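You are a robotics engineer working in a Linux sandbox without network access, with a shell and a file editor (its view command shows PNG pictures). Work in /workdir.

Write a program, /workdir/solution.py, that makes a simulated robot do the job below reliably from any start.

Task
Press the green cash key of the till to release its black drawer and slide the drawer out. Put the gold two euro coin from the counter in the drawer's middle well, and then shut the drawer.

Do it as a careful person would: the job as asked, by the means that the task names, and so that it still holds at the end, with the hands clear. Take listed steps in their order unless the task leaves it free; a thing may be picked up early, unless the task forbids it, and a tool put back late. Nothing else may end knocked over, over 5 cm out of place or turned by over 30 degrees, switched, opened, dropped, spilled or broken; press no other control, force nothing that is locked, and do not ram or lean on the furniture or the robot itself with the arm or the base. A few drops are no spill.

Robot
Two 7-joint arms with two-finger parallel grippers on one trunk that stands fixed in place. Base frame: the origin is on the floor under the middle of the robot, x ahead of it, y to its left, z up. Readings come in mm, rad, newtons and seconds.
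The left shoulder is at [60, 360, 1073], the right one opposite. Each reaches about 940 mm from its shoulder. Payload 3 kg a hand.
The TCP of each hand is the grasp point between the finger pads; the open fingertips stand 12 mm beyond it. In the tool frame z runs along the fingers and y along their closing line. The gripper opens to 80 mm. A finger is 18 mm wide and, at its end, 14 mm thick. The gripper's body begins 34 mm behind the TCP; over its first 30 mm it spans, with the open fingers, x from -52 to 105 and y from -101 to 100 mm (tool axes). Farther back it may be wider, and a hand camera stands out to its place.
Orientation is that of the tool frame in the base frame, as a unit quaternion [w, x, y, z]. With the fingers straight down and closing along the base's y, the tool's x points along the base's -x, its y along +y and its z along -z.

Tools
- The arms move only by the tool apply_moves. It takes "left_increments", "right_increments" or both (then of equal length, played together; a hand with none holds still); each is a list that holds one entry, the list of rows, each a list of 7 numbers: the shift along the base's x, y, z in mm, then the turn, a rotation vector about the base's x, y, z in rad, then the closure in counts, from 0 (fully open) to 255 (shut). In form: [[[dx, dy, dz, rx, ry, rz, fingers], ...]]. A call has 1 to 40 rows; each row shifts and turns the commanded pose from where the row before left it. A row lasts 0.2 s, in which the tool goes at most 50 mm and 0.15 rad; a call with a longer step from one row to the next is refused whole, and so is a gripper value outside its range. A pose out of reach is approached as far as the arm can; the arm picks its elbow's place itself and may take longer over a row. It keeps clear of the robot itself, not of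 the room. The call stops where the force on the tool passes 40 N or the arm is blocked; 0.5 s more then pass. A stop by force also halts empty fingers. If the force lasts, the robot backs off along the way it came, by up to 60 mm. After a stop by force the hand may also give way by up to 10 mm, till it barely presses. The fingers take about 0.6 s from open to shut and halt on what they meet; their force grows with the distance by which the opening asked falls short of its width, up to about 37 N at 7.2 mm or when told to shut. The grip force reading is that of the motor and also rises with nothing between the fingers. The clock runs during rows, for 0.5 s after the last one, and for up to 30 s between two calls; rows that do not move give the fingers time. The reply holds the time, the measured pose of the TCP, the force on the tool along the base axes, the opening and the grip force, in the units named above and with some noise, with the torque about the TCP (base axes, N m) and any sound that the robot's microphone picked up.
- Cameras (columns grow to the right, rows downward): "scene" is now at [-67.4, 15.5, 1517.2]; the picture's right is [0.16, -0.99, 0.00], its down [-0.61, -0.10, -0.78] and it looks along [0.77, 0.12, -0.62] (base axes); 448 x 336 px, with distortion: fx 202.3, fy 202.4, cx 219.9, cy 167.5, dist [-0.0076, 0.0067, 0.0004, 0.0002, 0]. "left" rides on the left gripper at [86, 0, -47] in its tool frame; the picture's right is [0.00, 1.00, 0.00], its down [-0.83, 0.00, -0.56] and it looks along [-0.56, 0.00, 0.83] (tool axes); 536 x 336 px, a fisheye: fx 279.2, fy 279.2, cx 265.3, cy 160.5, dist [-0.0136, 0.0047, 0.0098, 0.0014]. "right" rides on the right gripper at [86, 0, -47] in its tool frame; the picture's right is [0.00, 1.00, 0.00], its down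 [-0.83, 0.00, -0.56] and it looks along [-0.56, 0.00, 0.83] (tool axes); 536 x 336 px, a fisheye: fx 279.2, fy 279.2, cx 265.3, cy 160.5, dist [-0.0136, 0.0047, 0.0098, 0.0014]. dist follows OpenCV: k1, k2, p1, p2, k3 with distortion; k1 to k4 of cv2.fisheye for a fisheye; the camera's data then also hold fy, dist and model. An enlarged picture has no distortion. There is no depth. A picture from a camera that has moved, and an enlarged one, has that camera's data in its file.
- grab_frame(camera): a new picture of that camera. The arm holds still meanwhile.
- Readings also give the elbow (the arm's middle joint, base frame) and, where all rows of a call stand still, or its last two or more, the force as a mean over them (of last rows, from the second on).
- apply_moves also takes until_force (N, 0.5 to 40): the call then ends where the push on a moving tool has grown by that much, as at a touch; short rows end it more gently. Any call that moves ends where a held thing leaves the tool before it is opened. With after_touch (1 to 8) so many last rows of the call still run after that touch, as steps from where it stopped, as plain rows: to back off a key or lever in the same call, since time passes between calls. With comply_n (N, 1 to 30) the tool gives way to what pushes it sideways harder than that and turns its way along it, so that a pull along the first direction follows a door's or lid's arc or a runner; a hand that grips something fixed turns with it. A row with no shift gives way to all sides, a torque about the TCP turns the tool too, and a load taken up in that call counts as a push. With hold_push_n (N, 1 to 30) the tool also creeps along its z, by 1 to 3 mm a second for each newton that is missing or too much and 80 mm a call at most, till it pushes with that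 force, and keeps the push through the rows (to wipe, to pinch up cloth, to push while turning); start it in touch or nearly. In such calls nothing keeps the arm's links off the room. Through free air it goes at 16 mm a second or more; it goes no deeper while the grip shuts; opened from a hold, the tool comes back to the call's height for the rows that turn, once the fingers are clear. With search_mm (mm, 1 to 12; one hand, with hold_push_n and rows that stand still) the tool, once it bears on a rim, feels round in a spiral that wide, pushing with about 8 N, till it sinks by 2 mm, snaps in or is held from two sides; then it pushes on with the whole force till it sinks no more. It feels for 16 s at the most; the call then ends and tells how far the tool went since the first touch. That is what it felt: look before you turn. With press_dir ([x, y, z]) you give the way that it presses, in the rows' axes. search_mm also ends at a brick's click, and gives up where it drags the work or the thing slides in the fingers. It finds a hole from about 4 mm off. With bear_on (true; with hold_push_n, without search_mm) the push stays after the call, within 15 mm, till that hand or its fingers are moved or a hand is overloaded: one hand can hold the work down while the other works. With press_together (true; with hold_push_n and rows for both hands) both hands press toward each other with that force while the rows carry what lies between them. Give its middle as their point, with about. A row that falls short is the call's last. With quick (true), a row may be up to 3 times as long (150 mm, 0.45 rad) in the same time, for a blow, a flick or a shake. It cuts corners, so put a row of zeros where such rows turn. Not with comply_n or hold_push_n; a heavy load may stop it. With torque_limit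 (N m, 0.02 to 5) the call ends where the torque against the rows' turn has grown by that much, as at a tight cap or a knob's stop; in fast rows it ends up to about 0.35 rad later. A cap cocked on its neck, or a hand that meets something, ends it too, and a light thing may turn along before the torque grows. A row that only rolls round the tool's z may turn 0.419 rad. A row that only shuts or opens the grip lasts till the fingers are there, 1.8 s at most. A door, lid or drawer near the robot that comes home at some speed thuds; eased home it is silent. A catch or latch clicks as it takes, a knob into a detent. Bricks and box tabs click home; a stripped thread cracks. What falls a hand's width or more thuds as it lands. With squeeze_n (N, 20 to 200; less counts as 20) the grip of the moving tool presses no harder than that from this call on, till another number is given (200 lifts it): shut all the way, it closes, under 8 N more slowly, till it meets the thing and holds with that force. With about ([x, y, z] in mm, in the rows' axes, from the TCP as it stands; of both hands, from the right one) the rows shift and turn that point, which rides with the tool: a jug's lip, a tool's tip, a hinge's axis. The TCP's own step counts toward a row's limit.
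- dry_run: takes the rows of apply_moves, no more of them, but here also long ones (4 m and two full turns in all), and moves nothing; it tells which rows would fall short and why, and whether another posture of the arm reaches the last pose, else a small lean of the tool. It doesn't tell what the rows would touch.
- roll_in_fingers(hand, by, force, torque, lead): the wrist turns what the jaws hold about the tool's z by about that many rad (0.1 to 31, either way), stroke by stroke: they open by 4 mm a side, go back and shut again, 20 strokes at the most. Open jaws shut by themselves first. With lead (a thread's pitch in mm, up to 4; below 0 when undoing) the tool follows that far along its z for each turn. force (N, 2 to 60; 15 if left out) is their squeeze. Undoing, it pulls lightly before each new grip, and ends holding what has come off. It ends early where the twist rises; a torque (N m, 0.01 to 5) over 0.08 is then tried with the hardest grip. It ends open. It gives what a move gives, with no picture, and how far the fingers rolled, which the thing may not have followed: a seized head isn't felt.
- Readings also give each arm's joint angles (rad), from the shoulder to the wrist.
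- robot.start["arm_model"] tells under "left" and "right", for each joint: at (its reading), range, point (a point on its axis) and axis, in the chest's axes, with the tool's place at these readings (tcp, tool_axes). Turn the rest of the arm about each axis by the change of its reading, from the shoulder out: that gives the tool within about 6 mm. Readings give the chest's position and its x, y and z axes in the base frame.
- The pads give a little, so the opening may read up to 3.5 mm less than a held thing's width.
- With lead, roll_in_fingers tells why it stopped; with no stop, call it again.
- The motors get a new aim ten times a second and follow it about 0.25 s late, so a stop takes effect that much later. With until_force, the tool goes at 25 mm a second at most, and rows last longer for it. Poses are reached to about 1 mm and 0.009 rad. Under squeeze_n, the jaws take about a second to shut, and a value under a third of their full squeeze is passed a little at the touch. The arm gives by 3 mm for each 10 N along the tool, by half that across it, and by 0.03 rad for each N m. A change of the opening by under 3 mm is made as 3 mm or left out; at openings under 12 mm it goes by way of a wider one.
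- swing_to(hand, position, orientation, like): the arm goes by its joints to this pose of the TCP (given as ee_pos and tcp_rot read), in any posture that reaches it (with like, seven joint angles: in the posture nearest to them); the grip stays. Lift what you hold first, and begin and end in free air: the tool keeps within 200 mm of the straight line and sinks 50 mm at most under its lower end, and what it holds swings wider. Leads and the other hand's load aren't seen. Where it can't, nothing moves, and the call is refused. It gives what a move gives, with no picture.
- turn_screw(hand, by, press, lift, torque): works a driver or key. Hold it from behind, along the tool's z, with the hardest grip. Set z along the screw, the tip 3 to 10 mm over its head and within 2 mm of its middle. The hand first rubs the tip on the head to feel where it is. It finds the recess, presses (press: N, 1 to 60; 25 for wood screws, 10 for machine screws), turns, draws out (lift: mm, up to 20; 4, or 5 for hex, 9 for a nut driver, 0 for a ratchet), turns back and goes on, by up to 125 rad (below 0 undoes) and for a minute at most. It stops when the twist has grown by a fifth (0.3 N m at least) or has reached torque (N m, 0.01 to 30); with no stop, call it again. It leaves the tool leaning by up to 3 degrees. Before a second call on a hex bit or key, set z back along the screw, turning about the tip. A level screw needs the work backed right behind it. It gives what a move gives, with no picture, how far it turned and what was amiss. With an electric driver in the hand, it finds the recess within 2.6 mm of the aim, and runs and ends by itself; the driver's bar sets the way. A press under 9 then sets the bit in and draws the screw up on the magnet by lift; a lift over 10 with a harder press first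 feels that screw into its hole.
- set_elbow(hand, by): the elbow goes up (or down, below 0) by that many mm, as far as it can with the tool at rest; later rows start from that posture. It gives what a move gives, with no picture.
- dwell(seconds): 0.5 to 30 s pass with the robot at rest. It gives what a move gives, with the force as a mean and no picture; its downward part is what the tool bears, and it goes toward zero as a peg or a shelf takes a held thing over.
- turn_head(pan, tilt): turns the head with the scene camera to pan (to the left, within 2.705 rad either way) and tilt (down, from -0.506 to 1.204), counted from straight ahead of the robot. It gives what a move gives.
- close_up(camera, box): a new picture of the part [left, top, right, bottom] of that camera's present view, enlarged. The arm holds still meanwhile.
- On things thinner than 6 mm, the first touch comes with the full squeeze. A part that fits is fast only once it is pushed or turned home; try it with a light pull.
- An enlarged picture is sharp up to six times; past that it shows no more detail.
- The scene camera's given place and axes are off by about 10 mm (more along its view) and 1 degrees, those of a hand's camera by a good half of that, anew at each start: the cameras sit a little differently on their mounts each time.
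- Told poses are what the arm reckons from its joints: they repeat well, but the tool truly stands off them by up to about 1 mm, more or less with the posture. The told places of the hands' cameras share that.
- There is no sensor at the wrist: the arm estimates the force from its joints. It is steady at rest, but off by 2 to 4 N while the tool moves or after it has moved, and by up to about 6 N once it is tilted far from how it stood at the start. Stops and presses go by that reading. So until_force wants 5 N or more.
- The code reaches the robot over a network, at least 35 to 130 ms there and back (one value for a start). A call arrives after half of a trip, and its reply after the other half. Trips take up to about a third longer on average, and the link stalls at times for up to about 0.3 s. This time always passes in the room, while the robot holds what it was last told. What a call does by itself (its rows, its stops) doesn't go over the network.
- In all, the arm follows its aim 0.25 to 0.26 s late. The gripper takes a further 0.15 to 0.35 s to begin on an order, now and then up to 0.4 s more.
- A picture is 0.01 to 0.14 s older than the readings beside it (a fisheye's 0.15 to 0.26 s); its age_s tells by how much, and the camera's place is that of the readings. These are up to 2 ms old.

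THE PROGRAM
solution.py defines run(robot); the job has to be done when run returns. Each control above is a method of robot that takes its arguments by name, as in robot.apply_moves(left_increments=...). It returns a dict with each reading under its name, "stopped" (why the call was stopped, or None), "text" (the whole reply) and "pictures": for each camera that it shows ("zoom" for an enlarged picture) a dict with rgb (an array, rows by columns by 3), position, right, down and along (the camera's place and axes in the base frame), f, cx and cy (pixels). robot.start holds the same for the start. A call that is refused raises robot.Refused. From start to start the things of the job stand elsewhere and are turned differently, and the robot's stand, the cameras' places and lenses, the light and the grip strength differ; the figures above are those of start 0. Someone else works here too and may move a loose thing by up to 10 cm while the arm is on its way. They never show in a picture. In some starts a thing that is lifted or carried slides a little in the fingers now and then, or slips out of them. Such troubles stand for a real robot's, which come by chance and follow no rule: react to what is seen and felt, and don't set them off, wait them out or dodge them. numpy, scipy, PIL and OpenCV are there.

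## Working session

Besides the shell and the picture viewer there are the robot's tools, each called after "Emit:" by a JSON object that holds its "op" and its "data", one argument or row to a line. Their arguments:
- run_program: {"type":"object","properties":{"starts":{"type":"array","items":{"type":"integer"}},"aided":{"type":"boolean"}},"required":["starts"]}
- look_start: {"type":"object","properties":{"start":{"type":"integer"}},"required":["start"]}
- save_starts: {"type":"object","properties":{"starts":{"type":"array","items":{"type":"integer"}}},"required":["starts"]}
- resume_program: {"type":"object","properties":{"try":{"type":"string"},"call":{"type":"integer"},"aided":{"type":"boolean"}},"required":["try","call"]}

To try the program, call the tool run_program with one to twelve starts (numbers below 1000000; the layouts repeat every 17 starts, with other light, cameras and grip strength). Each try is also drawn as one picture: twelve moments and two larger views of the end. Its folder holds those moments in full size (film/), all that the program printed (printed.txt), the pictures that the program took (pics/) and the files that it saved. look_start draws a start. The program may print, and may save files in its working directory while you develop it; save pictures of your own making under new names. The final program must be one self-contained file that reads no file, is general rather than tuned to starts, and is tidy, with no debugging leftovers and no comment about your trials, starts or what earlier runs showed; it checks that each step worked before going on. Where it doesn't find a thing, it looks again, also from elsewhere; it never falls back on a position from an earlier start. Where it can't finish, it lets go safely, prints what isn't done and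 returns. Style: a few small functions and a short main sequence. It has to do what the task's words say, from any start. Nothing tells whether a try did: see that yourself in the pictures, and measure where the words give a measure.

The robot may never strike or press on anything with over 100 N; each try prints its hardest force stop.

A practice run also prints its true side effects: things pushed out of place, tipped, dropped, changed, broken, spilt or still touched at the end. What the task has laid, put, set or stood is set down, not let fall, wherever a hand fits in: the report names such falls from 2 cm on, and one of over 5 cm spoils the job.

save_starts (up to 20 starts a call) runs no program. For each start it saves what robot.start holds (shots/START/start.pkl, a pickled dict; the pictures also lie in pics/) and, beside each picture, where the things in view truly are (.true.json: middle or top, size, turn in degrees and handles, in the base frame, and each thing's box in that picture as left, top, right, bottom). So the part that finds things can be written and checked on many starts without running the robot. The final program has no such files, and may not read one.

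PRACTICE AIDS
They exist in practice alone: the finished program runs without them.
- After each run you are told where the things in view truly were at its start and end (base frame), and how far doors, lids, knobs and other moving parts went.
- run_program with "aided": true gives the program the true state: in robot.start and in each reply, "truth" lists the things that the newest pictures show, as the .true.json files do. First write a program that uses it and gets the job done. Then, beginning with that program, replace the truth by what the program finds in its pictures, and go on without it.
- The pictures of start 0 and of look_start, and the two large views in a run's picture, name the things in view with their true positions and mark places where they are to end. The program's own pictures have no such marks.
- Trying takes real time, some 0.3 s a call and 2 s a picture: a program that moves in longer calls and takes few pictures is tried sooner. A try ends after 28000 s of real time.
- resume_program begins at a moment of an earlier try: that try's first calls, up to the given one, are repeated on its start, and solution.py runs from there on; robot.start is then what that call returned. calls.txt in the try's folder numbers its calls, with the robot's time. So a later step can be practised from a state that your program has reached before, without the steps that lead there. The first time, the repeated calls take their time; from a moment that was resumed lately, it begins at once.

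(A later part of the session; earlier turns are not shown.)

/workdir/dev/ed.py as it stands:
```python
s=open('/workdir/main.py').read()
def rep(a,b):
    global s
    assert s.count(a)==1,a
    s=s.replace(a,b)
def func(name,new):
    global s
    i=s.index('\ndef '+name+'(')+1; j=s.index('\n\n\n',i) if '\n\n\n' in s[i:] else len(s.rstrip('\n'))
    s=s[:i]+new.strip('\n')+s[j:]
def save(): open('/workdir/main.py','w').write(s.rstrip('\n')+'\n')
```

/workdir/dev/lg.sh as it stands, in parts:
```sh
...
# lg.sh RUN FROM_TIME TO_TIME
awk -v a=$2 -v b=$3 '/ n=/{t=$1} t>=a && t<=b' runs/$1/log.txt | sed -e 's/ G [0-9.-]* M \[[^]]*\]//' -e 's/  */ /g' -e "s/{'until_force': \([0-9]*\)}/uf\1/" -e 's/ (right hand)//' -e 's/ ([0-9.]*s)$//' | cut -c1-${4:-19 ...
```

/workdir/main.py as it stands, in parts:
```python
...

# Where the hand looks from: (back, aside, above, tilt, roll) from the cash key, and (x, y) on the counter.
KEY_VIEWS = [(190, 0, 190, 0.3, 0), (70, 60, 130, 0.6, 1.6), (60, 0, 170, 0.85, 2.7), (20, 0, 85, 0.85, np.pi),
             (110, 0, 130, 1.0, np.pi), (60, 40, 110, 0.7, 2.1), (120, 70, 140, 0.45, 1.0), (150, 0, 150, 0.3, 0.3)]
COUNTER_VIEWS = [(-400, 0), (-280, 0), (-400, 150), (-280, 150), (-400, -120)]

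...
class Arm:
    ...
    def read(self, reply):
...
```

Emit:
{"op": "run_program", "data": {
  "starts": [115,117,121,122,123,124]
}}

```text
start 115: the program ran to its end; ended at 136 s after 90 calls; force stops 0; side effects: none; picture: runs/017_start115/film.png
truly, at the start (base frame, mm): cash key middle [825.0, -115.0, 994.0], slid to -0.0 (shut 0.0, open 4.0); cash drawer middle [855.0, -1.0, 884.0], slid to 0.0 (shut 0.0, open 220.0); two euro coin middle [313.0, 17.0, 851.0], turned -94.0 degrees; screw cap middle [579.0, 450.0, 1010.0], turned -94.0 degrees; card reader five key middle [503.0, 239.0, 881.0], slid to -0.0 (shut 0.0, open 2.0); card reader enter key middle [472.0, 220.0, 875.0], slid to -0.0 (shut 0.0, open 2.0); card reader cancel key middle [469.0, 253.0, 875.0], slid to -0.0 (shut 0.0, open 2.0); card reader middle [544.0, 242.0, 876.0], turned -86.0 degrees; desk bell middle [345.0, 266.0, 881.0], turned -94.0 degrees; screw cap middle [605.0, 538.0, 1010.0], turned -94.0 degrees; drum tap middle [905.0, 311.0, 1160.0], turned to 0.0 degrees (shut 0.0, open 90.0); empty refill bottle middle [579.0, 450.0, 932.0], turned -94.0 degrees; bank card middle [394.0, 112.0, 850.0], turned -82.0 degrees; dip dish middle [404.0, -39.0, 865.0], turned -94.0 degrees; till power switch middle [854.0, 90.0, 992.0], turned to -8.0 degrees (shut 8.0, open -8.0)
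truly, at the end (base frame, mm): cash key middle [825.0, -115.0, 994.0], slid to -0.0 (shut 0.0, open 4.0); cash drawer middle [855.0, -1.0, 884.0], slid to -0.0 (shut 0.0, open 220.0); two euro coin middle [815.0, 3.0, 865.0], turned -95.0 degrees; zero key middle [833.0, 1.0, 994.0], slid to -0.0 (shut 0.0, open 4.0); double zero key middle [830.0, -35.0, 994.0], slid to -0.0 (shut 0.0, open 4.0); till power switch middle [854.0, 90.0, 992.0], turned to -8.0 degrees (shut 8.0, open -8.0); one key middle [873.0, -2.0, 994.0], slid to -0.0 (shut 0.0, open 4.0); two key middle [870.0, -38.0, 994.0], slid to -0.0 (shut 0.0, open 4.0); three key middle [868.0, -74.0, 994.0], slid to -0.0 (shut 0.0, open 4.0); four key middle [912.0, -5.0, 994.0], slid to -0.0 (shut 0.0, open 4.0); card key middle [864.0, -118.0, 994.0], slid to -0.0 (shut 0.0, open 4.0); five key middle [910.0, -41.0, 994.0], slid to -0.0 (shut 0.0, open 4.0); six key middle [907.0, -77.0, 994.0], slid to -0.0 (shut 0.0, open 4.0); plus key middle [904.0, -120.0, 994.0], slid to -0.0 (shut 0.0, open 4.0); screw cap middle [579.0, 450.0, 1010.0], turned -94.0 degrees; seven key middle [952.0, -8.0, 994.0], slid to -0.0 (shut 0.0, open 4.0)
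truly, parts that move: cash key slides from 0 (shut) to 4 (open) mm: -0 at the start, -0 to 3.8 on the way, -0 at the end; cash drawer slides from 0 (shut) to 220 (open) mm: 0 at the start, 0 to 214.5 on the way, -0 at the end; card reader five key slides from 0 (shut) to 2 (open) mm: -0 at the start, -0 to -0 on the way, -0 at the end; card reader enter key slides from 0 (shut) to 2 (open) mm: -0 at the start, -0 to -0 on the way, -0 at the end; card reader cancel key slides from 0 (shut) to 2 (open) mm: -0 at the start, -0 to -0 on the way, -0 at the end; drum tap turns from 0 (shut) to 90 (open) degrees: 0 at the start, 0 to 0 on the way, 0 at the end; till power switch turns from 8 (shut) to -8 (open) degrees: -8 at the start, -8 to -8 on the way, -8 at the end; double zero key slides from 0 (shut) to 4 (open) mm: -0 at the start, -0 to -0 on the way, -0 at the end
Done: the coin lies in the middle well and the drawer is shut.

start 117: the program ran to its end; ended at 162 s after 111 calls; force stops 0; side effects: none; picture: runs/017_start117/film.png
truly, at the start (base frame, mm): cash key middle [833.0, -95.0, 994.0], slid to -0.0 (shut 0.0, open 4.0); cash drawer middle [851.0, 21.0, 884.0], slid to 0.0 (shut 0.0, open 220.0); two euro coin middle [310.0, -16.0, 851.0], turned -88.0 degrees; drum tap middle [869.0, 337.0, 1160.0], turned to 0.0 degrees (shut 0.0, open 90.0); screw cap middle [530.0, 441.0, 1010.0], turned -88.0 degrees; card reader five key middle [476.0, 224.0, 881.0], slid to -0.0 (shut 0.0, open 2.0); till power switch middle [841.0, 111.0, 992.0], turned to -8.0 degrees (shut 8.0, open -8.0); card reader middle [517.0, 231.0, 876.0], turned -80.0 degrees; card reader enter key middle [447.0, 202.0, 875.0], slid to -0.0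 (shut 0.0, open 2.0); zero key middle [829.0, 21.0, 994.0], slid to -0.0 (shut 0.0, open 4.0); card reader cancel key middle [442.0, 234.0, 875.0], slid to -0.0 (shut 0.0, open 2.0); double zero key middle [830.0, -15.0, 994.0], slid to -0.0 (shut 0.0, open 4.0); one key middle [869.0, 22.0, 994.0], slid to -0.0 (shut 0.0, open 4.0)
truly, at the end (base frame, mm): cash key middle [833.0, -95.0, 994.0], slid to -0.0 (shut 0.0, open 4.0); cash drawer middle [851.0, 21.0, 884.0], slid to -0.0 (shut 0.0, open 220.0); two euro coin middle [808.0, 21.0, 865.0], turned -89.0 degrees; zero key middle [829.0, 21.0, 994.0], slid to -0.0 (shut 0.0, open 4.0); double zero key middle [830.0, -15.0, 994.0], slid to -0.0 (shut 0.0, open 4.0); till power switch middle [841.0, 111.0, 992.0], turned to -8.0 degrees (shut 8.0, open -8.0); one key middle [869.0, 22.0, 994.0], slid to -0.0 (shut 0.0, open 4.0); two key middle [870.0, -14.0, 994.0], slid to -0.0 (shut 0.0, open 4.0); three key middle [871.0, -50.0, 994.0], slid to -0.0 (shut 0.0, open 4.0); four key middle [909.0, 23.0, 994.0], slid to -0.0 (shut 0.0, open 4.0); card key middle [873.0, -94.0, 994.0], slid to -0.0 (shut 0.0, open 4.0); five key middle [910.0, -13.0, 994.0], slid to -0.0 (shut 0.0, open 4.0); six key middle [911.0, -49.0, 994.0], slid to -0.0 (shut 0.0, open 4.0); screw cap middle [530.0, 441.0, 1010.0], turned -88.0 degrees; plus key middle [913.0, -93.0, 994.0], slid to -0.0 (shut 0.0, open 4.0); seven key middle [949.0, 25.0, 994.0], slid to -0.0 (shut 0.0, open 4.0)
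truly, parts that move: cash key slides from 0 (shut) to 4 (open) mm: -0 at the start, -0 to 3.8 on the way, -0 at the end; cash drawer slides from 0 (shut) to 220 (open) mm: 0 at the start, 0 to 213.7 on the way, -0 at the end; drum tap turns from 0 (shut) to 90 (open) degrees: 0 at the start, 0 to 0 on the way, 0 at the end; card reader five key slides from 0 (shut) to 2 (open) mm: -0 at the start, -0 to -0 on the way, -0 at the end; till power switch turns from 8 (shut) to -8 (open) degrees: -8 at the start, -8 to -8 on the way, -8 at the end; card reader enter key slides from 0 (shut) to 2 (open) mm: -0 at the start, -0 to -0 on the way, -0 at the end; zero key slides from 0 (shut) to 4 (open) mm: -0 at the start, -0 to -0 on the way, -0 at the end; card reader cancel key slides from 0 (shut) to 2 (open) mm: -0 at the start, -0 to -0 on the way, -0 at the end
Looking again: the coin is no longer where it was seen.
Done: the coin lies in the middle well and the drawer is shut.

start 121: the program ran to its end; ended at 131 s after 87 calls; force stops 0; side effects: none; picture: runs/017_start121/film.png
truly, at the start (base frame, mm): cash key middle [839.0, -62.0, 994.0], slid to -0.0 (shut 0.0, open 4.0); cash drawer middle [862.0, 54.0, 884.0], slid to 0.0 (shut 0.0, open 220.0); two euro coin middle [320.0, 43.0, 851.0], turned -91.0 degrees; screw cap middle [562.0, 489.0, 1010.0], turned -91.0 degrees
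truly, at the end (base frame, mm): cash key middle [839.0, -62.0, 994.0], slid to -0.0 (shut 0.0, open 4.0); cash drawer middle [862.0, 54.0, 884.0], slid to -0.0 (shut 0.0, open 220.0); two euro coin middle [824.0, 58.0, 865.0], turned -62.0 degrees; zero key middle [840.0, 54.0, 994.0], slid to -0.0 (shut 0.0, open 4.0); double zero key middle [840.0, 18.0, 994.0], slid to -0.0 (shut 0.0, open 4.0); till power switch middle [857.0, 144.0, 992.0], turned to -8.0 degrees (shut 8.0, open -8.0); one key middle [880.0, 54.0, 994.0], slid to -0.0 (shut 0.0, open 4.0); two key middle [880.0, 18.0, 994.0], slid to -0.0 (shut 0.0, open 4.0); three key middle [879.0, -18.0, 994.0], slid to -0.0 (shut 0.0, open 4.0); four key middle [920.0, 53.0, 994.0], slid to -0.0 (shut 0.0, open 4.0); card key middle [879.0, -62.0, 994.0], slid to -0.0 (shut 0.0, open 4.0); five key middle [920.0, 17.0, 994.0], slid to -0.0 (shut 0.0, open 4.0); six key middle [919.0, -19.0, 994.0], slid to -0.0 (shut 0.0, open 4.0); plus key middle [919.0, -63.0, 994.0], slid to -0.0 (shut 0.0, open 4.0); screw cap middle [562.0, 489.0, 1010.0], turned -91.0 degrees; seven key middle [960.0, 52.0, 994.0], slid to -0.0 (shut 0.0, open 4.0)
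truly, parts that move: cash key slides from 0 (shut) to 4 (open) mm: -0 at the start, -0 to 3.9 on the way, -0 at the end; cash drawer slides from 0 (shut) to 220 (open) mm: 0 at the start, 0 to 212.3 on the way, -0 at the end; double zero key slides from 0 (shut) to 4 (open) mm: -0 at the start, -0 to -0 on the way, -0 at the end; card key slides from 0 (shut) to 4 (open) mm: -0 at the start, -0 to -0 on the way, -0 at the end; three key slides from 0 (shut) to 4 (open) mm: -0 at the start, -0 to -0 on the way, -0 at the end; zero key slides from 0 (shut) to 4 (open) mm: -0 at the start, -0 to -0 on the way, -0 at the end; two key slides from 0 (shut) to 4 (open) mm: -0 at the start, -0 to -0 on the way, -0 at the end; plus key slides from 0 (shut) to 4 (open) mm: -0 at the start, -0 to -0 on the way, -0 at the end
Looking again: the coin slipped out of the fingers.
Done: the coin lies in the middle well and the drawer is shut.

start 122: the program ran to its end; ended at 131 s after 90 calls; force stops 0; side effects: none; picture: runs/017_start122/film.png
truly, at the start (base frame, mm): cash key middle [894.0, -65.0, 994.0], slid to -0.0 (shut 0.0, open 4.0); cash drawer middle [911.0, 52.0, 884.0], slid to 0.0 (shut 0.0, open 220.0); two euro coin middle [370.0, 5.0, 851.0], turned -87.0 degrees; screw cap middle [583.0, 466.0, 1010.0], turned -87.0 degrees; card reader five key middle [533.0, 248.0, 881.0], slid to -0.0 (shut 0.0, open 2.0); card reader enter key middle [504.0, 226.0, 875.0], slid to -0.0 (shut 0.0, open 2.0); card reader cancel key middle [498.0, 258.0, 875.0], slid to -0.0 (shut 0.0, open 2.0); card reader middle [573.0, 256.0, 876.0], turned -79.0 degrees; screw cap middle [599.0, 557.0, 1010.0], turned -87.0 degrees; desk bell middle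 [373.0, 256.0, 881.0], turned -87.0 degrees
truly, at the end (base frame, mm): cash key middle [894.0, -65.0, 994.0], slid to -0.0 (shut 0.0, open 4.0); cash drawer middle [911.0, 52.0, 884.0], slid to -0.0 (shut 0.0, open 220.0); two euro coin middle [871.0, 52.0, 865.0], turned -88.0 degrees; zero key middle [889.0, 51.0, 994.0], slid to -0.0 (shut 0.0, open 4.0); double zero key middle [891.0, 15.0, 994.0], slid to -0.0 (shut 0.0, open 4.0); till power switch middle [900.0, 141.0, 992.0], turned to -8.0 degrees (shut 8.0, open -8.0); one key middle [929.0, 53.0, 994.0], slid to -0.0 (shut 0.0, open 4.0); two key middle [931.0, 17.0, 994.0], slid to -0.0 (shut 0.0, open 4.0); three key middle [932.0, -19.0, 994.0], slid to -0.0 (shut 0.0, open 4.0); four key middle [969.0, 55.0, 994.0], slid to -0.0 (shut 0.0, open 4.0); card key middle [934.0, -63.0, 994.0], slid to -0.0 (shut 0.0, open 4.0); five key middle [971.0, 19.0, 994.0], slid to -0.0 (shut 0.0, open 4.0); six key middle [972.0, -17.0, 994.0], slid to -0.0 (shut 0.0, open 4.0); plus key middle [974.0, -61.0, 994.0], slid to -0.0 (shut 0.0, open 4.0); seven key middle [1009.0, 57.0, 994.0], slid to -0.0 (shut 0.0, open 4.0); screw cap middle [583.0, 466.0, 1010.0], turned -87.0 degrees
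truly, parts that move: cash key slides from 0 (shut) to 4 (open) mm: -0 at the start, -0 to 3.9 on the way, -0 at the end; cash drawer slides from 0 (shut) to 220 (open) mm: 0 at the start, 0 to 212.3 on the way, -0 at the end; card reader five key slides from 0 (shut) to 2 (open) mm: -0 at the start, -0 to -0 on the way, -0 at the end; card reader enter key slides from 0 (shut) to 2 (open) mm: -0 at the start, -0 to -0 on the way, -0 at the end; card reader cancel key slides from 0 (shut) to 2 (open) mm: -0 at the start, -0 to -0 on the way, -0 at the end; double zero key slides from 0 (shut) to 4 (open) mm: -0 at the start, -0 to -0 on the way, -0 at the end; card key slides from 0 (shut) to 4 (open) mm: -0 at the start, -0 to -0 on the way, -0 at the end; three key slides from 0 (shut) to 4 (open) mm: -0 at the start, -0 to -0 on the way, -0 at the end
Done: the coin lies in the middle well and the drawer is shut.

start 123: the program ran to its end; ended at 159 s after 111 calls; force stops 0; side effects: none; picture: runs/017_start123/film.png
truly, at the start (base frame, mm): cash key middle [928.0, -101.0, 994.0], slid to -0.0 (shut 0.0, open 4.0); cash drawer middle [959.0, 12.0, 884.0], slid to 0.0 (shut 0.0, open 220.0); two euro coin middle [417.0, 35.0, 851.0], turned -95.0 degrees; screw cap middle [687.0, 465.0, 1010.0], turned -95.0 degrees
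truly, at the end (base frame, mm): cash key middle [928.0, -101.0, 994.0], slid to -0.0 (shut 0.0, open 4.0); cash drawer middle [959.0, 12.0, 884.0], slid to -0.0 (shut 0.0, open 220.0); two euro coin middle [917.0, 15.0, 865.0], turned -97.0 degrees; zero key middle [937.0, 14.0, 994.0], slid to -0.0 (shut 0.0, open 4.0); double zero key middle [934.0, -22.0, 994.0], slid to -0.0 (shut 0.0, open 4.0); till power switch middle [960.0, 103.0, 992.0], turned to -8.0 degrees (shut 8.0, open -8.0); one key middle [977.0, 11.0, 994.0], slid to -0.0 (shut 0.0, open 4.0); two key middle [974.0, -25.0, 994.0], slid to -0.0 (shut 0.0, open 4.0); three key middle [971.0, -61.0, 994.0], slid to -0.0 (shut 0.0, open 4.0); four key middle [1017.0, 8.0, 994.0], slid to -0.0 (shut 0.0, open 4.0); card key middle [968.0, -105.0, 994.0], slid to -0.0 (shut 0.0, open 4.0); five key middle [1014.0, -28.0, 994.0], slid to -0.0 (shut 0.0, open 4.0); six key middle [1011.0, -64.0, 994.0], slid to -0.0 (shut 0.0, open 4.0); plus key middle [1008.0, -108.0, 994.0], slid to -0.0 (shut 0.0, open 4.0); seven key middle [1057.0, 5.0, 994.0], slid to -0.0 (shut 0.0, open 4.0); eight key middle [1054.0, -31.0, 994.0], slid to -0.0 (shut 0.0, open 4.0)
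truly, parts that move: cash key slides from 0 (shut) to 4 (open) mm: -0 at the start, -0 to 3.7 on the way, -0 at the end; cash drawer slides from 0 (shut) to 220 (open) mm: 0 at the start, 0 to 215 on the way, -0 at the end; card key slides from 0 (shut) to 4 (open) mm: -0 at the start, -0 to -0 on the way, -0 at the end; double zero key slides from 0 (shut) to 4 (open) mm: -0 at the start, -0 to -0 on the way, -0 at the end; three key slides from 0 (shut) to 4 (open) mm: -0 at the start, -0 to -0 on the way, -0 at the end; zero key slides from 0 (shut) to 4 (open) mm: -0 at the start, -0 to -0 on the way, -0 at the end; two key slides from 0 (shut) to 4 (open) mm: -0 at the start, -0 to -0 on the way, -0 at the end; plus key slides from 0 (shut) to 4 (open) mm: -0 at the start, -0 to -0 on the way, -0 at the end
Looking again: the coin is no longer where it was seen.
Done: the coin lies in the middle well and the drawer is shut.

start 124: the program ran to its end; ended at 131 s after 90 calls; force stops 0; side effects: none; picture: runs/017_start124/film.png
truly, at the start (base frame, mm): cash key middle [861.0, -15.0, 994.0], slid to -0.0 (shut 0.0, open 4.0); cash drawer middle [893.0, 99.0, 884.0], slid to 0.0 (shut 0.0, open 220.0); two euro coin middle [351.0, 126.0, 851.0], turned -95.0 degrees; screw cap middle [624.0, 554.0, 1010.0], turned -95.0 degrees; drum tap middle [948.0, 410.0, 1160.0], turned to 0.0 degrees (shut 0.0, open 90.0); card reader five key middle [545.0, 344.0, 881.0], slid to -0.0 (shut 0.0, open 2.0); card key middle [901.0, -18.0, 994.0], slid to -0.0 (shut 0.0, open 4.0); card reader middle [586.0, 347.0, 876.0], turned -87.0 degrees; card reader enter key middle [514.0, 326.0, 875.0], slid to -0.0 (shut 0.0, open 2.0);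 till power switch middle [894.0, 189.0, 992.0], turned to -8.0 degrees (shut 8.0, open -8.0); double zero key middle [868.0, 65.0, 994.0], slid to -0.0 (shut 0.0, open 4.0); card reader cancel key middle [512.0, 359.0, 875.0], slid to -0.0 (shut 0.0, open 2.0); zero key middle [871.0, 101.0, 994.0], slid to -0.0 (shut 0.0, open 4.0); three key middle [905.0, 26.0, 994.0], slid to -0.0 (shut 0.0, open 4.0)
truly, at the end (base frame, mm): cash key middle [861.0, -15.0, 994.0], slid to -0.0 (shut 0.0, open 4.0); cash drawer middle [893.0, 99.0, 884.0], slid to -0.0 (shut 0.0, open 220.0); two euro coin middle [852.0, 103.0, 865.0], turned -96.0 degrees; zero key middle [871.0, 101.0, 994.0], slid to -0.0 (shut 0.0, open 4.0); double zero key middle [868.0, 65.0, 994.0], slid to -0.0 (shut 0.0, open 4.0); till power switch middle [894.0, 189.0, 992.0], turned to -8.0 degrees (shut 8.0, open -8.0); one key middle [911.0, 98.0, 994.0], slid to -0.0 (shut 0.0, open 4.0); two key middle [908.0, 62.0, 994.0], slid to -0.0 (shut 0.0, open 4.0); three key middle [905.0, 26.0, 994.0], slid to -0.0 (shut 0.0, open 4.0); four key middle [951.0, 94.0, 994.0], slid to -0.0 (shut 0.0, open 4.0); card key middle [901.0, -18.0, 994.0], slid to -0.0 (shut 0.0, open 4.0); five key middle [947.0, 58.0, 994.0], slid to -0.0 (shut 0.0, open 4.0); six key middle [944.0, 22.0, 994.0], slid to -0.0 (shut 0.0, open 4.0); plus key middle [941.0, -22.0, 994.0], slid to -0.0 (shut 0.0, open 4.0); seven key middle [990.0, 91.0, 994.0], slid to -0.0 (shut 0.0, open 4.0); eight key middle [987.0, 55.0, 994.0], slid to -0.0 (shut 0.0, open 4.0)
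truly, parts that move: cash key slides from 0 (shut) to 4 (open) mm: -0 at the start, -0 to 3.6 on the way, -0 at the end; cash drawer slides from 0 (shut) to 220 (open) mm: 0 at the start, 0 to 212.8 on the way, -0 at the end; drum tap turns from 0 (shut) to 90 (open) degrees: 0 at the start, 0 to 0 on the way, 0 at the end; card reader five key slides from 0 (shut) to 2 (open) mm: -0 at the start, -0 to -0 on the way, -0 at the end; card key slides from 0 (shut) to 4 (open) mm: -0 at the start, -0 to -0 on the way, -0 at the end; card reader enter key slides from 0 (shut) to 2 (open) mm: -0 at the start, -0 to -0 on the way, -0 at the end; till power switch turns from 8 (shut) to -8 (open) degrees: -8 at the start, -8 to -8 on the way, -8 at the end; double zero key slides from 0 (shut) to 4 (open) mm: -0 at the start, -0 to -0 on the way, -0 at the end
Done: the coin lies in the middle well and the drawer is shut.
```

```bash
cd /workdir && awk '/> pick_coin/{p=1} /shut_drawer/{p=0} p' runs/017_start121/log.txt | sed -e 's/ M \[[^]]*\].*//' -e 's/  */ /g' -e 's/ (right hand)//' | cut -c1-150; grep -n "" runs/017_start121/calls.txt | sed -n 62,78p | cut -c1-250; for d in runs/017_*; do echo $d; awk '/> pick_coin/{p=1} /carry_over|lay_coin|! pick_coin/{p=0} p&&/until_force.: 6/{print; getline; print; getline; print; getline; print}' $d/log.txt | sed -e 's/ M \[[^]]*\].*//' -e 's/  */ /g' -e 's/ (right hand)//' | cut -c1-130; done
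```

```text
> pick_coin
 81.5 r n=1 [-430.6 -0. 219.8] w 41.5 F [1.1, 0.6, -0.6] G 0.1
 83.0 r n=4 [-422.8 -23.9 190.8] w 41.5 F [-0.2, 0.0, -0.8] G 0.1
> coin_below
 87.0 r n=17 [-422.3 -24.1 109.2] w 41.5 F [0.7, -0.2, -1.2] {'until_force': 10} G 0.0
 87.8 r n=1 [-422.3 -24.2 109.3] w 41.5 F [0.7, -0.1, -1.3] G 0.2
 best disc 0.74 d04
= find_coin [321.1, 44.2, 851.7] (0.0s)
= coin_below [321.1, 44.2, 851.7] (0.0s)
> coin_below
 91.4 r n=14 [-422.6 -24.2 40.1] w 41.5 F [-1.1, 0.3, 0.0] {'until_force': 10} G 0.0
 92.2 r n=1 [-422.6 -24.1 40.3] w 41.5 F [-0.9, 0.3, 0.1] G 0.0
 best disc 0.62 d05
= find_coin [322.1, 44.2, 851.7] (0.0s)
= coin_below [322.1, 44.2, 851.7] (0.0s)
 94.0 r n=5 [-421.3 -24.4 20.1] w 41.5 F [-1.3, -0.2, -1.5] {'until_force': 10} G 0.2
 95.9 r n=9 [-421.3 -24.6 11.8] w 41.5 F [0.1, -1.6, 0.8] {'until_force': 6} stopped in row 7: touch G 0.0
 96.7 r n=1 [-421.3 -24.7 11.6] w 41.8 F [-1.7, -1.7, 3.1] G 0.6
 98.0 r n=1 [-421.3 -24.5 11.6] w 24.2 F [-0.1, -0.5, 1.7] G 39.1
 99.6 r n=5 [-421.7 -25.3 48.3] w 24.2 F [0.2, -1.3, -2.9] G 38.9
> carry_over_front
 100.6 r n=2 [-421.3 0.3 48.4] w 24.2 F [0.3, -2.8, -1.0] G 38.9
 102.0 r n=3 [-346.3 -0.2 48.4] w 24.2 F [-1.8, -0.1, -0.5] G 39.3
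 103.6 r n=5 [-252.6 -0.4 117.4] w 24.2 F [-0.5, -1.5, -3.6] G 38.6
 105.3 r n=5 [-141.6 1.1 118.7] w 24.2 F [-2.8, -0.8, -0.3] G 39.1
> lay_coin
! lay_coin Missed('the coin slipped out of the fingers')
 108.0 r n=4 [-141.8 -0.1 133.5] w 0.0 F [1.4, 1.2, -4.7] G 30.5
= move_coin False (0.1s)
> coin_in_well
 109.3 r n=3 [-148.9 -0.2 174.7] w 0.0 F [-1.5, 0.4, -1.0] G 29.8
 110.2 r n=1 [-148.9 -0.1 174.5] w 0.0 F [-1.3, 0.5, -1.0] G 29.6
 best disc 0.75 d06
= find_coin [601.1, 62.3, 865.7] (0.0s)
= coin_in_well True (0.0s)
62:62 94.0 s apply_moves
63:63 95.9 s apply_moves
64:64 96.7 s apply_moves
65:65 98.0 s apply_moves
66:66 99.6 s apply_moves
67:67 100.6 s apply_moves
68:68 102.0 s apply_moves
69:69 103.6 s apply_moves
70:70 105.3 s apply_moves
71:71 106.5 s apply_moves
72:72 108.0 s apply_moves
73:73 109.3 s apply_moves
74:74 110.2 s apply_moves
75:75 110.3 s grab_frame
76:76 111.1 s apply_moves
77:77 113.3 s apply_moves
78:78 114.9 s apply_moves
runs/017_start115
 95.0 r n=9 [-422.6 -23.7 12.5] w 41.9 F [0.8, -1.0, 0.7] {'until_force': 6} stopped in row 7: touch G 0.1
 95.8 r n=1 [-422.7 -23.4 12.4] w 41.9 F [0.0, -1.1, 3.5] G 0.1
 97.8 r n=1 [-422.4 -24.1 12.1] w 24.2 F [-0.6, -3.0, 3.6] G 30.3
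 99.4 r n=5 [-423. -23.9 49.1] w 24.2 F [0.7, 1.3, -0.2] G 30.2
runs/017_start117
 120.9 r n=8 [-485.7 -22.8 11.8] w 41.8 F [-1.1, -1.3, -0.3] {'until_force': 6} stopped in row 6: touch G 0.1
 121.8 r n=1 [-485.6 -22.3 11.8] w 41.4 F [-1.9, 0.1, 2.3] G 0.3
 123.4 r n=1 [-485. -22.6 11.8] w 24.1 F [-0.8, -1.7, 3.7] G 27.6
 125.0 r n=5 [-485.4 -23.1 48.9] w 24.1 F [-1.9, -0.4, -3.6] G 28.6
runs/017_start121
 95.9 r n=9 [-421.3 -24.6 11.8] w 41.5 F [0.1, -1.6, 0.8] {'until_force': 6} stopped in row 7: touch G 0.0
 96.7 r n=1 [-421.3 -24.7 11.6] w 41.8 F [-1.7, -1.7, 3.1] G 0.6
 98.0 r n=1 [-421.3 -24.5 11.6] w 24.2 F [-0.1, -0.5, 1.7] G 39.1
 99.6 r n=5 [-421.7 -25.3 48.3] w 24.2 F [0.2, -1.3, -2.9] G 38.9
runs/017_start122
 90.2 r n=8 [-421.9 -24. 11.8] w 41.6 F [0.3, -0.5, -0.8] {'until_force': 6} stopped in row 7: touch G 0.1
 90.9 r n=1 [-421.9 -23.8 11.9] w 41.6 F [-1.3, -1.6, 2.9] G 0.0
 92.6 r n=1 [-421.7 -23.7 11.9] w 24.2 F [0.0, -1.4, 1.6] G 32.4
 94.1 r n=5 [-421.3 -24.7 48.8] w 24.2 F [-0.3, -0.1, -2.4] G 32.9
runs/017_start123
 117.8 r n=8 [-433.6 -103. 12.2] w 42.4 F [1.3, -1.3, 0.9] {'until_force': 6} stopped in row 6: touch G 0.1
 118.6 r n=1 [-433.6 -103. 12.1] w 42.2 F [1.3, -2.0, 2.8] G 0.0
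 120.3 r n=1 [-433.6 -103. 12.1] w 24.2 F [-0.8, -0.9, 3.3] G 41.6
 121.9 r n=5 [-433.3 -103.7 48.3] w 24.2 F [1.7, 0.2, -1.2] G 41.9
runs/017_start124
 90.1 r n=8 [-421.4 -19.5 12.2] w 42.5 F [-0.2, 0.6, 1.5] {'until_force': 6} stopped in row 7: touch G 0.3
 90.9 r n=1 [-421.4 -20.5 11.9] w 42.5 F [-0.7, 0.5, 3.5] G 0.2
 92.5 r n=1 [-421.4 -20.3 11.8] w 24.5 F [-0.4, 1.5, 3.8] G 22.7
 94.1 r n=5 [-420.7 -20.6 48.6] w 24.5 F [-1.2, 0.9, -0.7] G 23.3
```

View /workdir/runs/017_start121/film.png

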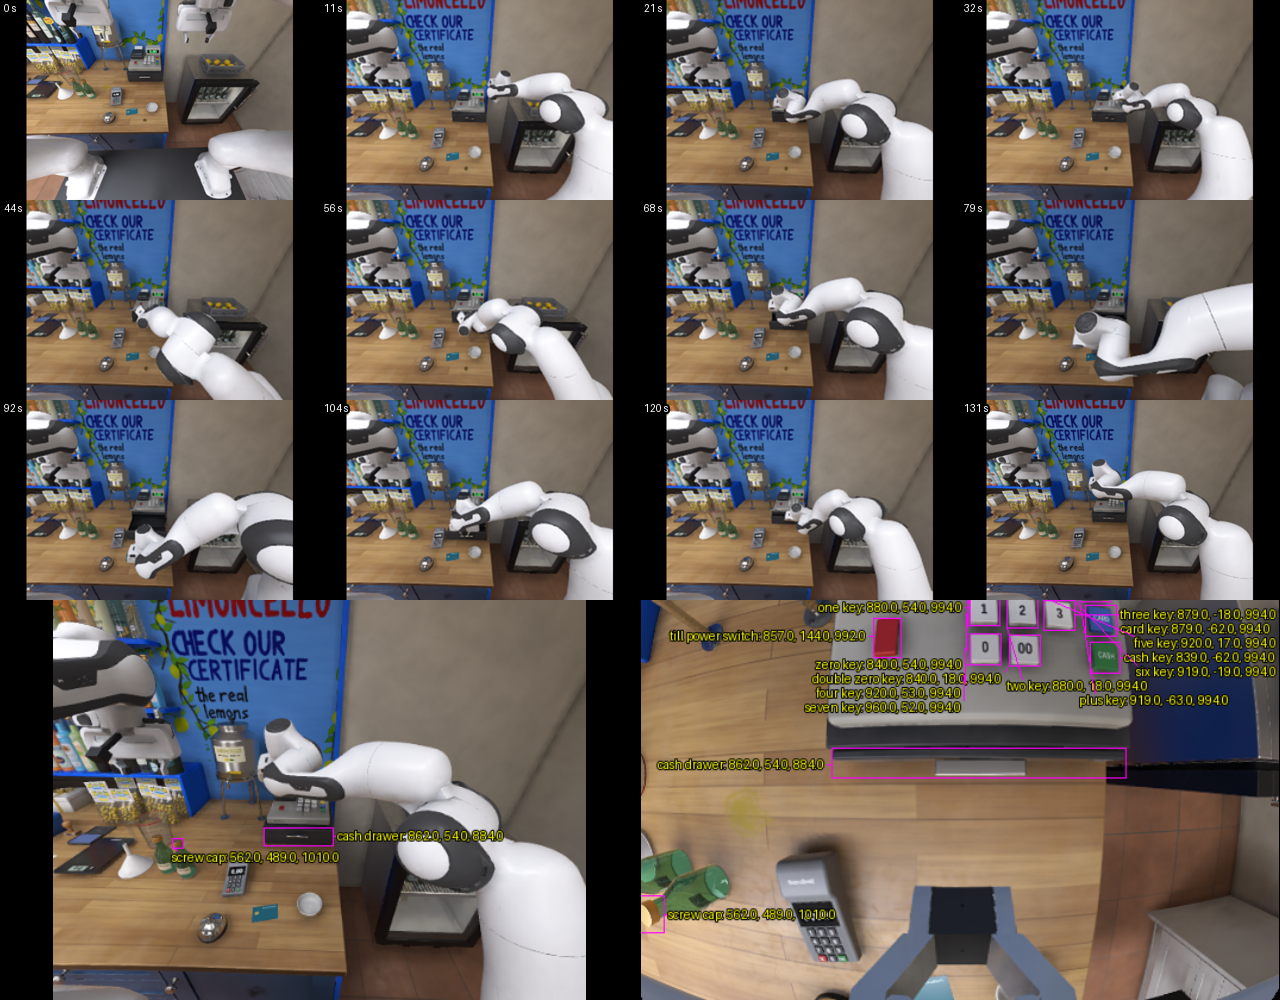

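```bash
cd /workdir && PYTHONPATH=dev python - <<'EOF'
from ed import *
rep('''# Where the hand looks from: (back, aside, above, tilt, roll) from the cash key, and (x, y) on the counter.
KEY_VIEWS = [(190, 0, 190, 0.3, 0), (70, 60, 130, 0.6, 1.6), (60, 0, 170, 0.85, 2.7), (20, 0, 85, 0.85, np.pi),
             (110, 0, 130, 1.0, np.pi), (60, 40, 110, 0.7, 2.1), (120, 70, 140, 0.45, 1.0), (150, 0, 150, 0.3, 0.3)]
''','''# Where the hand looks from: (back, aside, above, tilt, roll) from the cash key; (x, y) in the till's frame.
KEY_VIEWS = [(190, 0, 190, 0.3, 0), (70, 60, 130, 0.6, 1.6), (60, 0, 170, 0.85, 2.7),
             (20, 0, 85, 0.85, np.pi), (110, 0, 130, 1.0, np.pi), (60, 40, 110, 0.7, 2.1),
             (120, 70, 140, 0.45, 1.0), (150, 0, 150, 0.3, 0.3)]
''')
save()
EOF
python - <<'EOF'
import ast,collections,re
src=open('/workdir/main.py').read(); t=ast.parse(src)
names=set()
for n in ast.walk(t):
    if isinstance(n,(ast.FunctionDef,ast.ClassDef)): names.add(n.name)
    if isinstance(n,ast.Name) and isinstance(n.ctx,ast.Store): names.add(n.id)
    if isinstance(n,ast.alias): names.add(n.asname or n.name)
    if isinstance(n,ast.arg): names.add(n.arg)
print('used once:',[n for n in names if len(re.findall(r'\b'+re.escape(n)+r'\b',src))<2])
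EOF
cp main.py dev/main_v4.py; cp main.py solution.py; wc -l solution.py; grep -n "open(\|pickle\|truth" solution.py
```

```text
used once: []
610 solution.py
56:    def wide_open(self):
```

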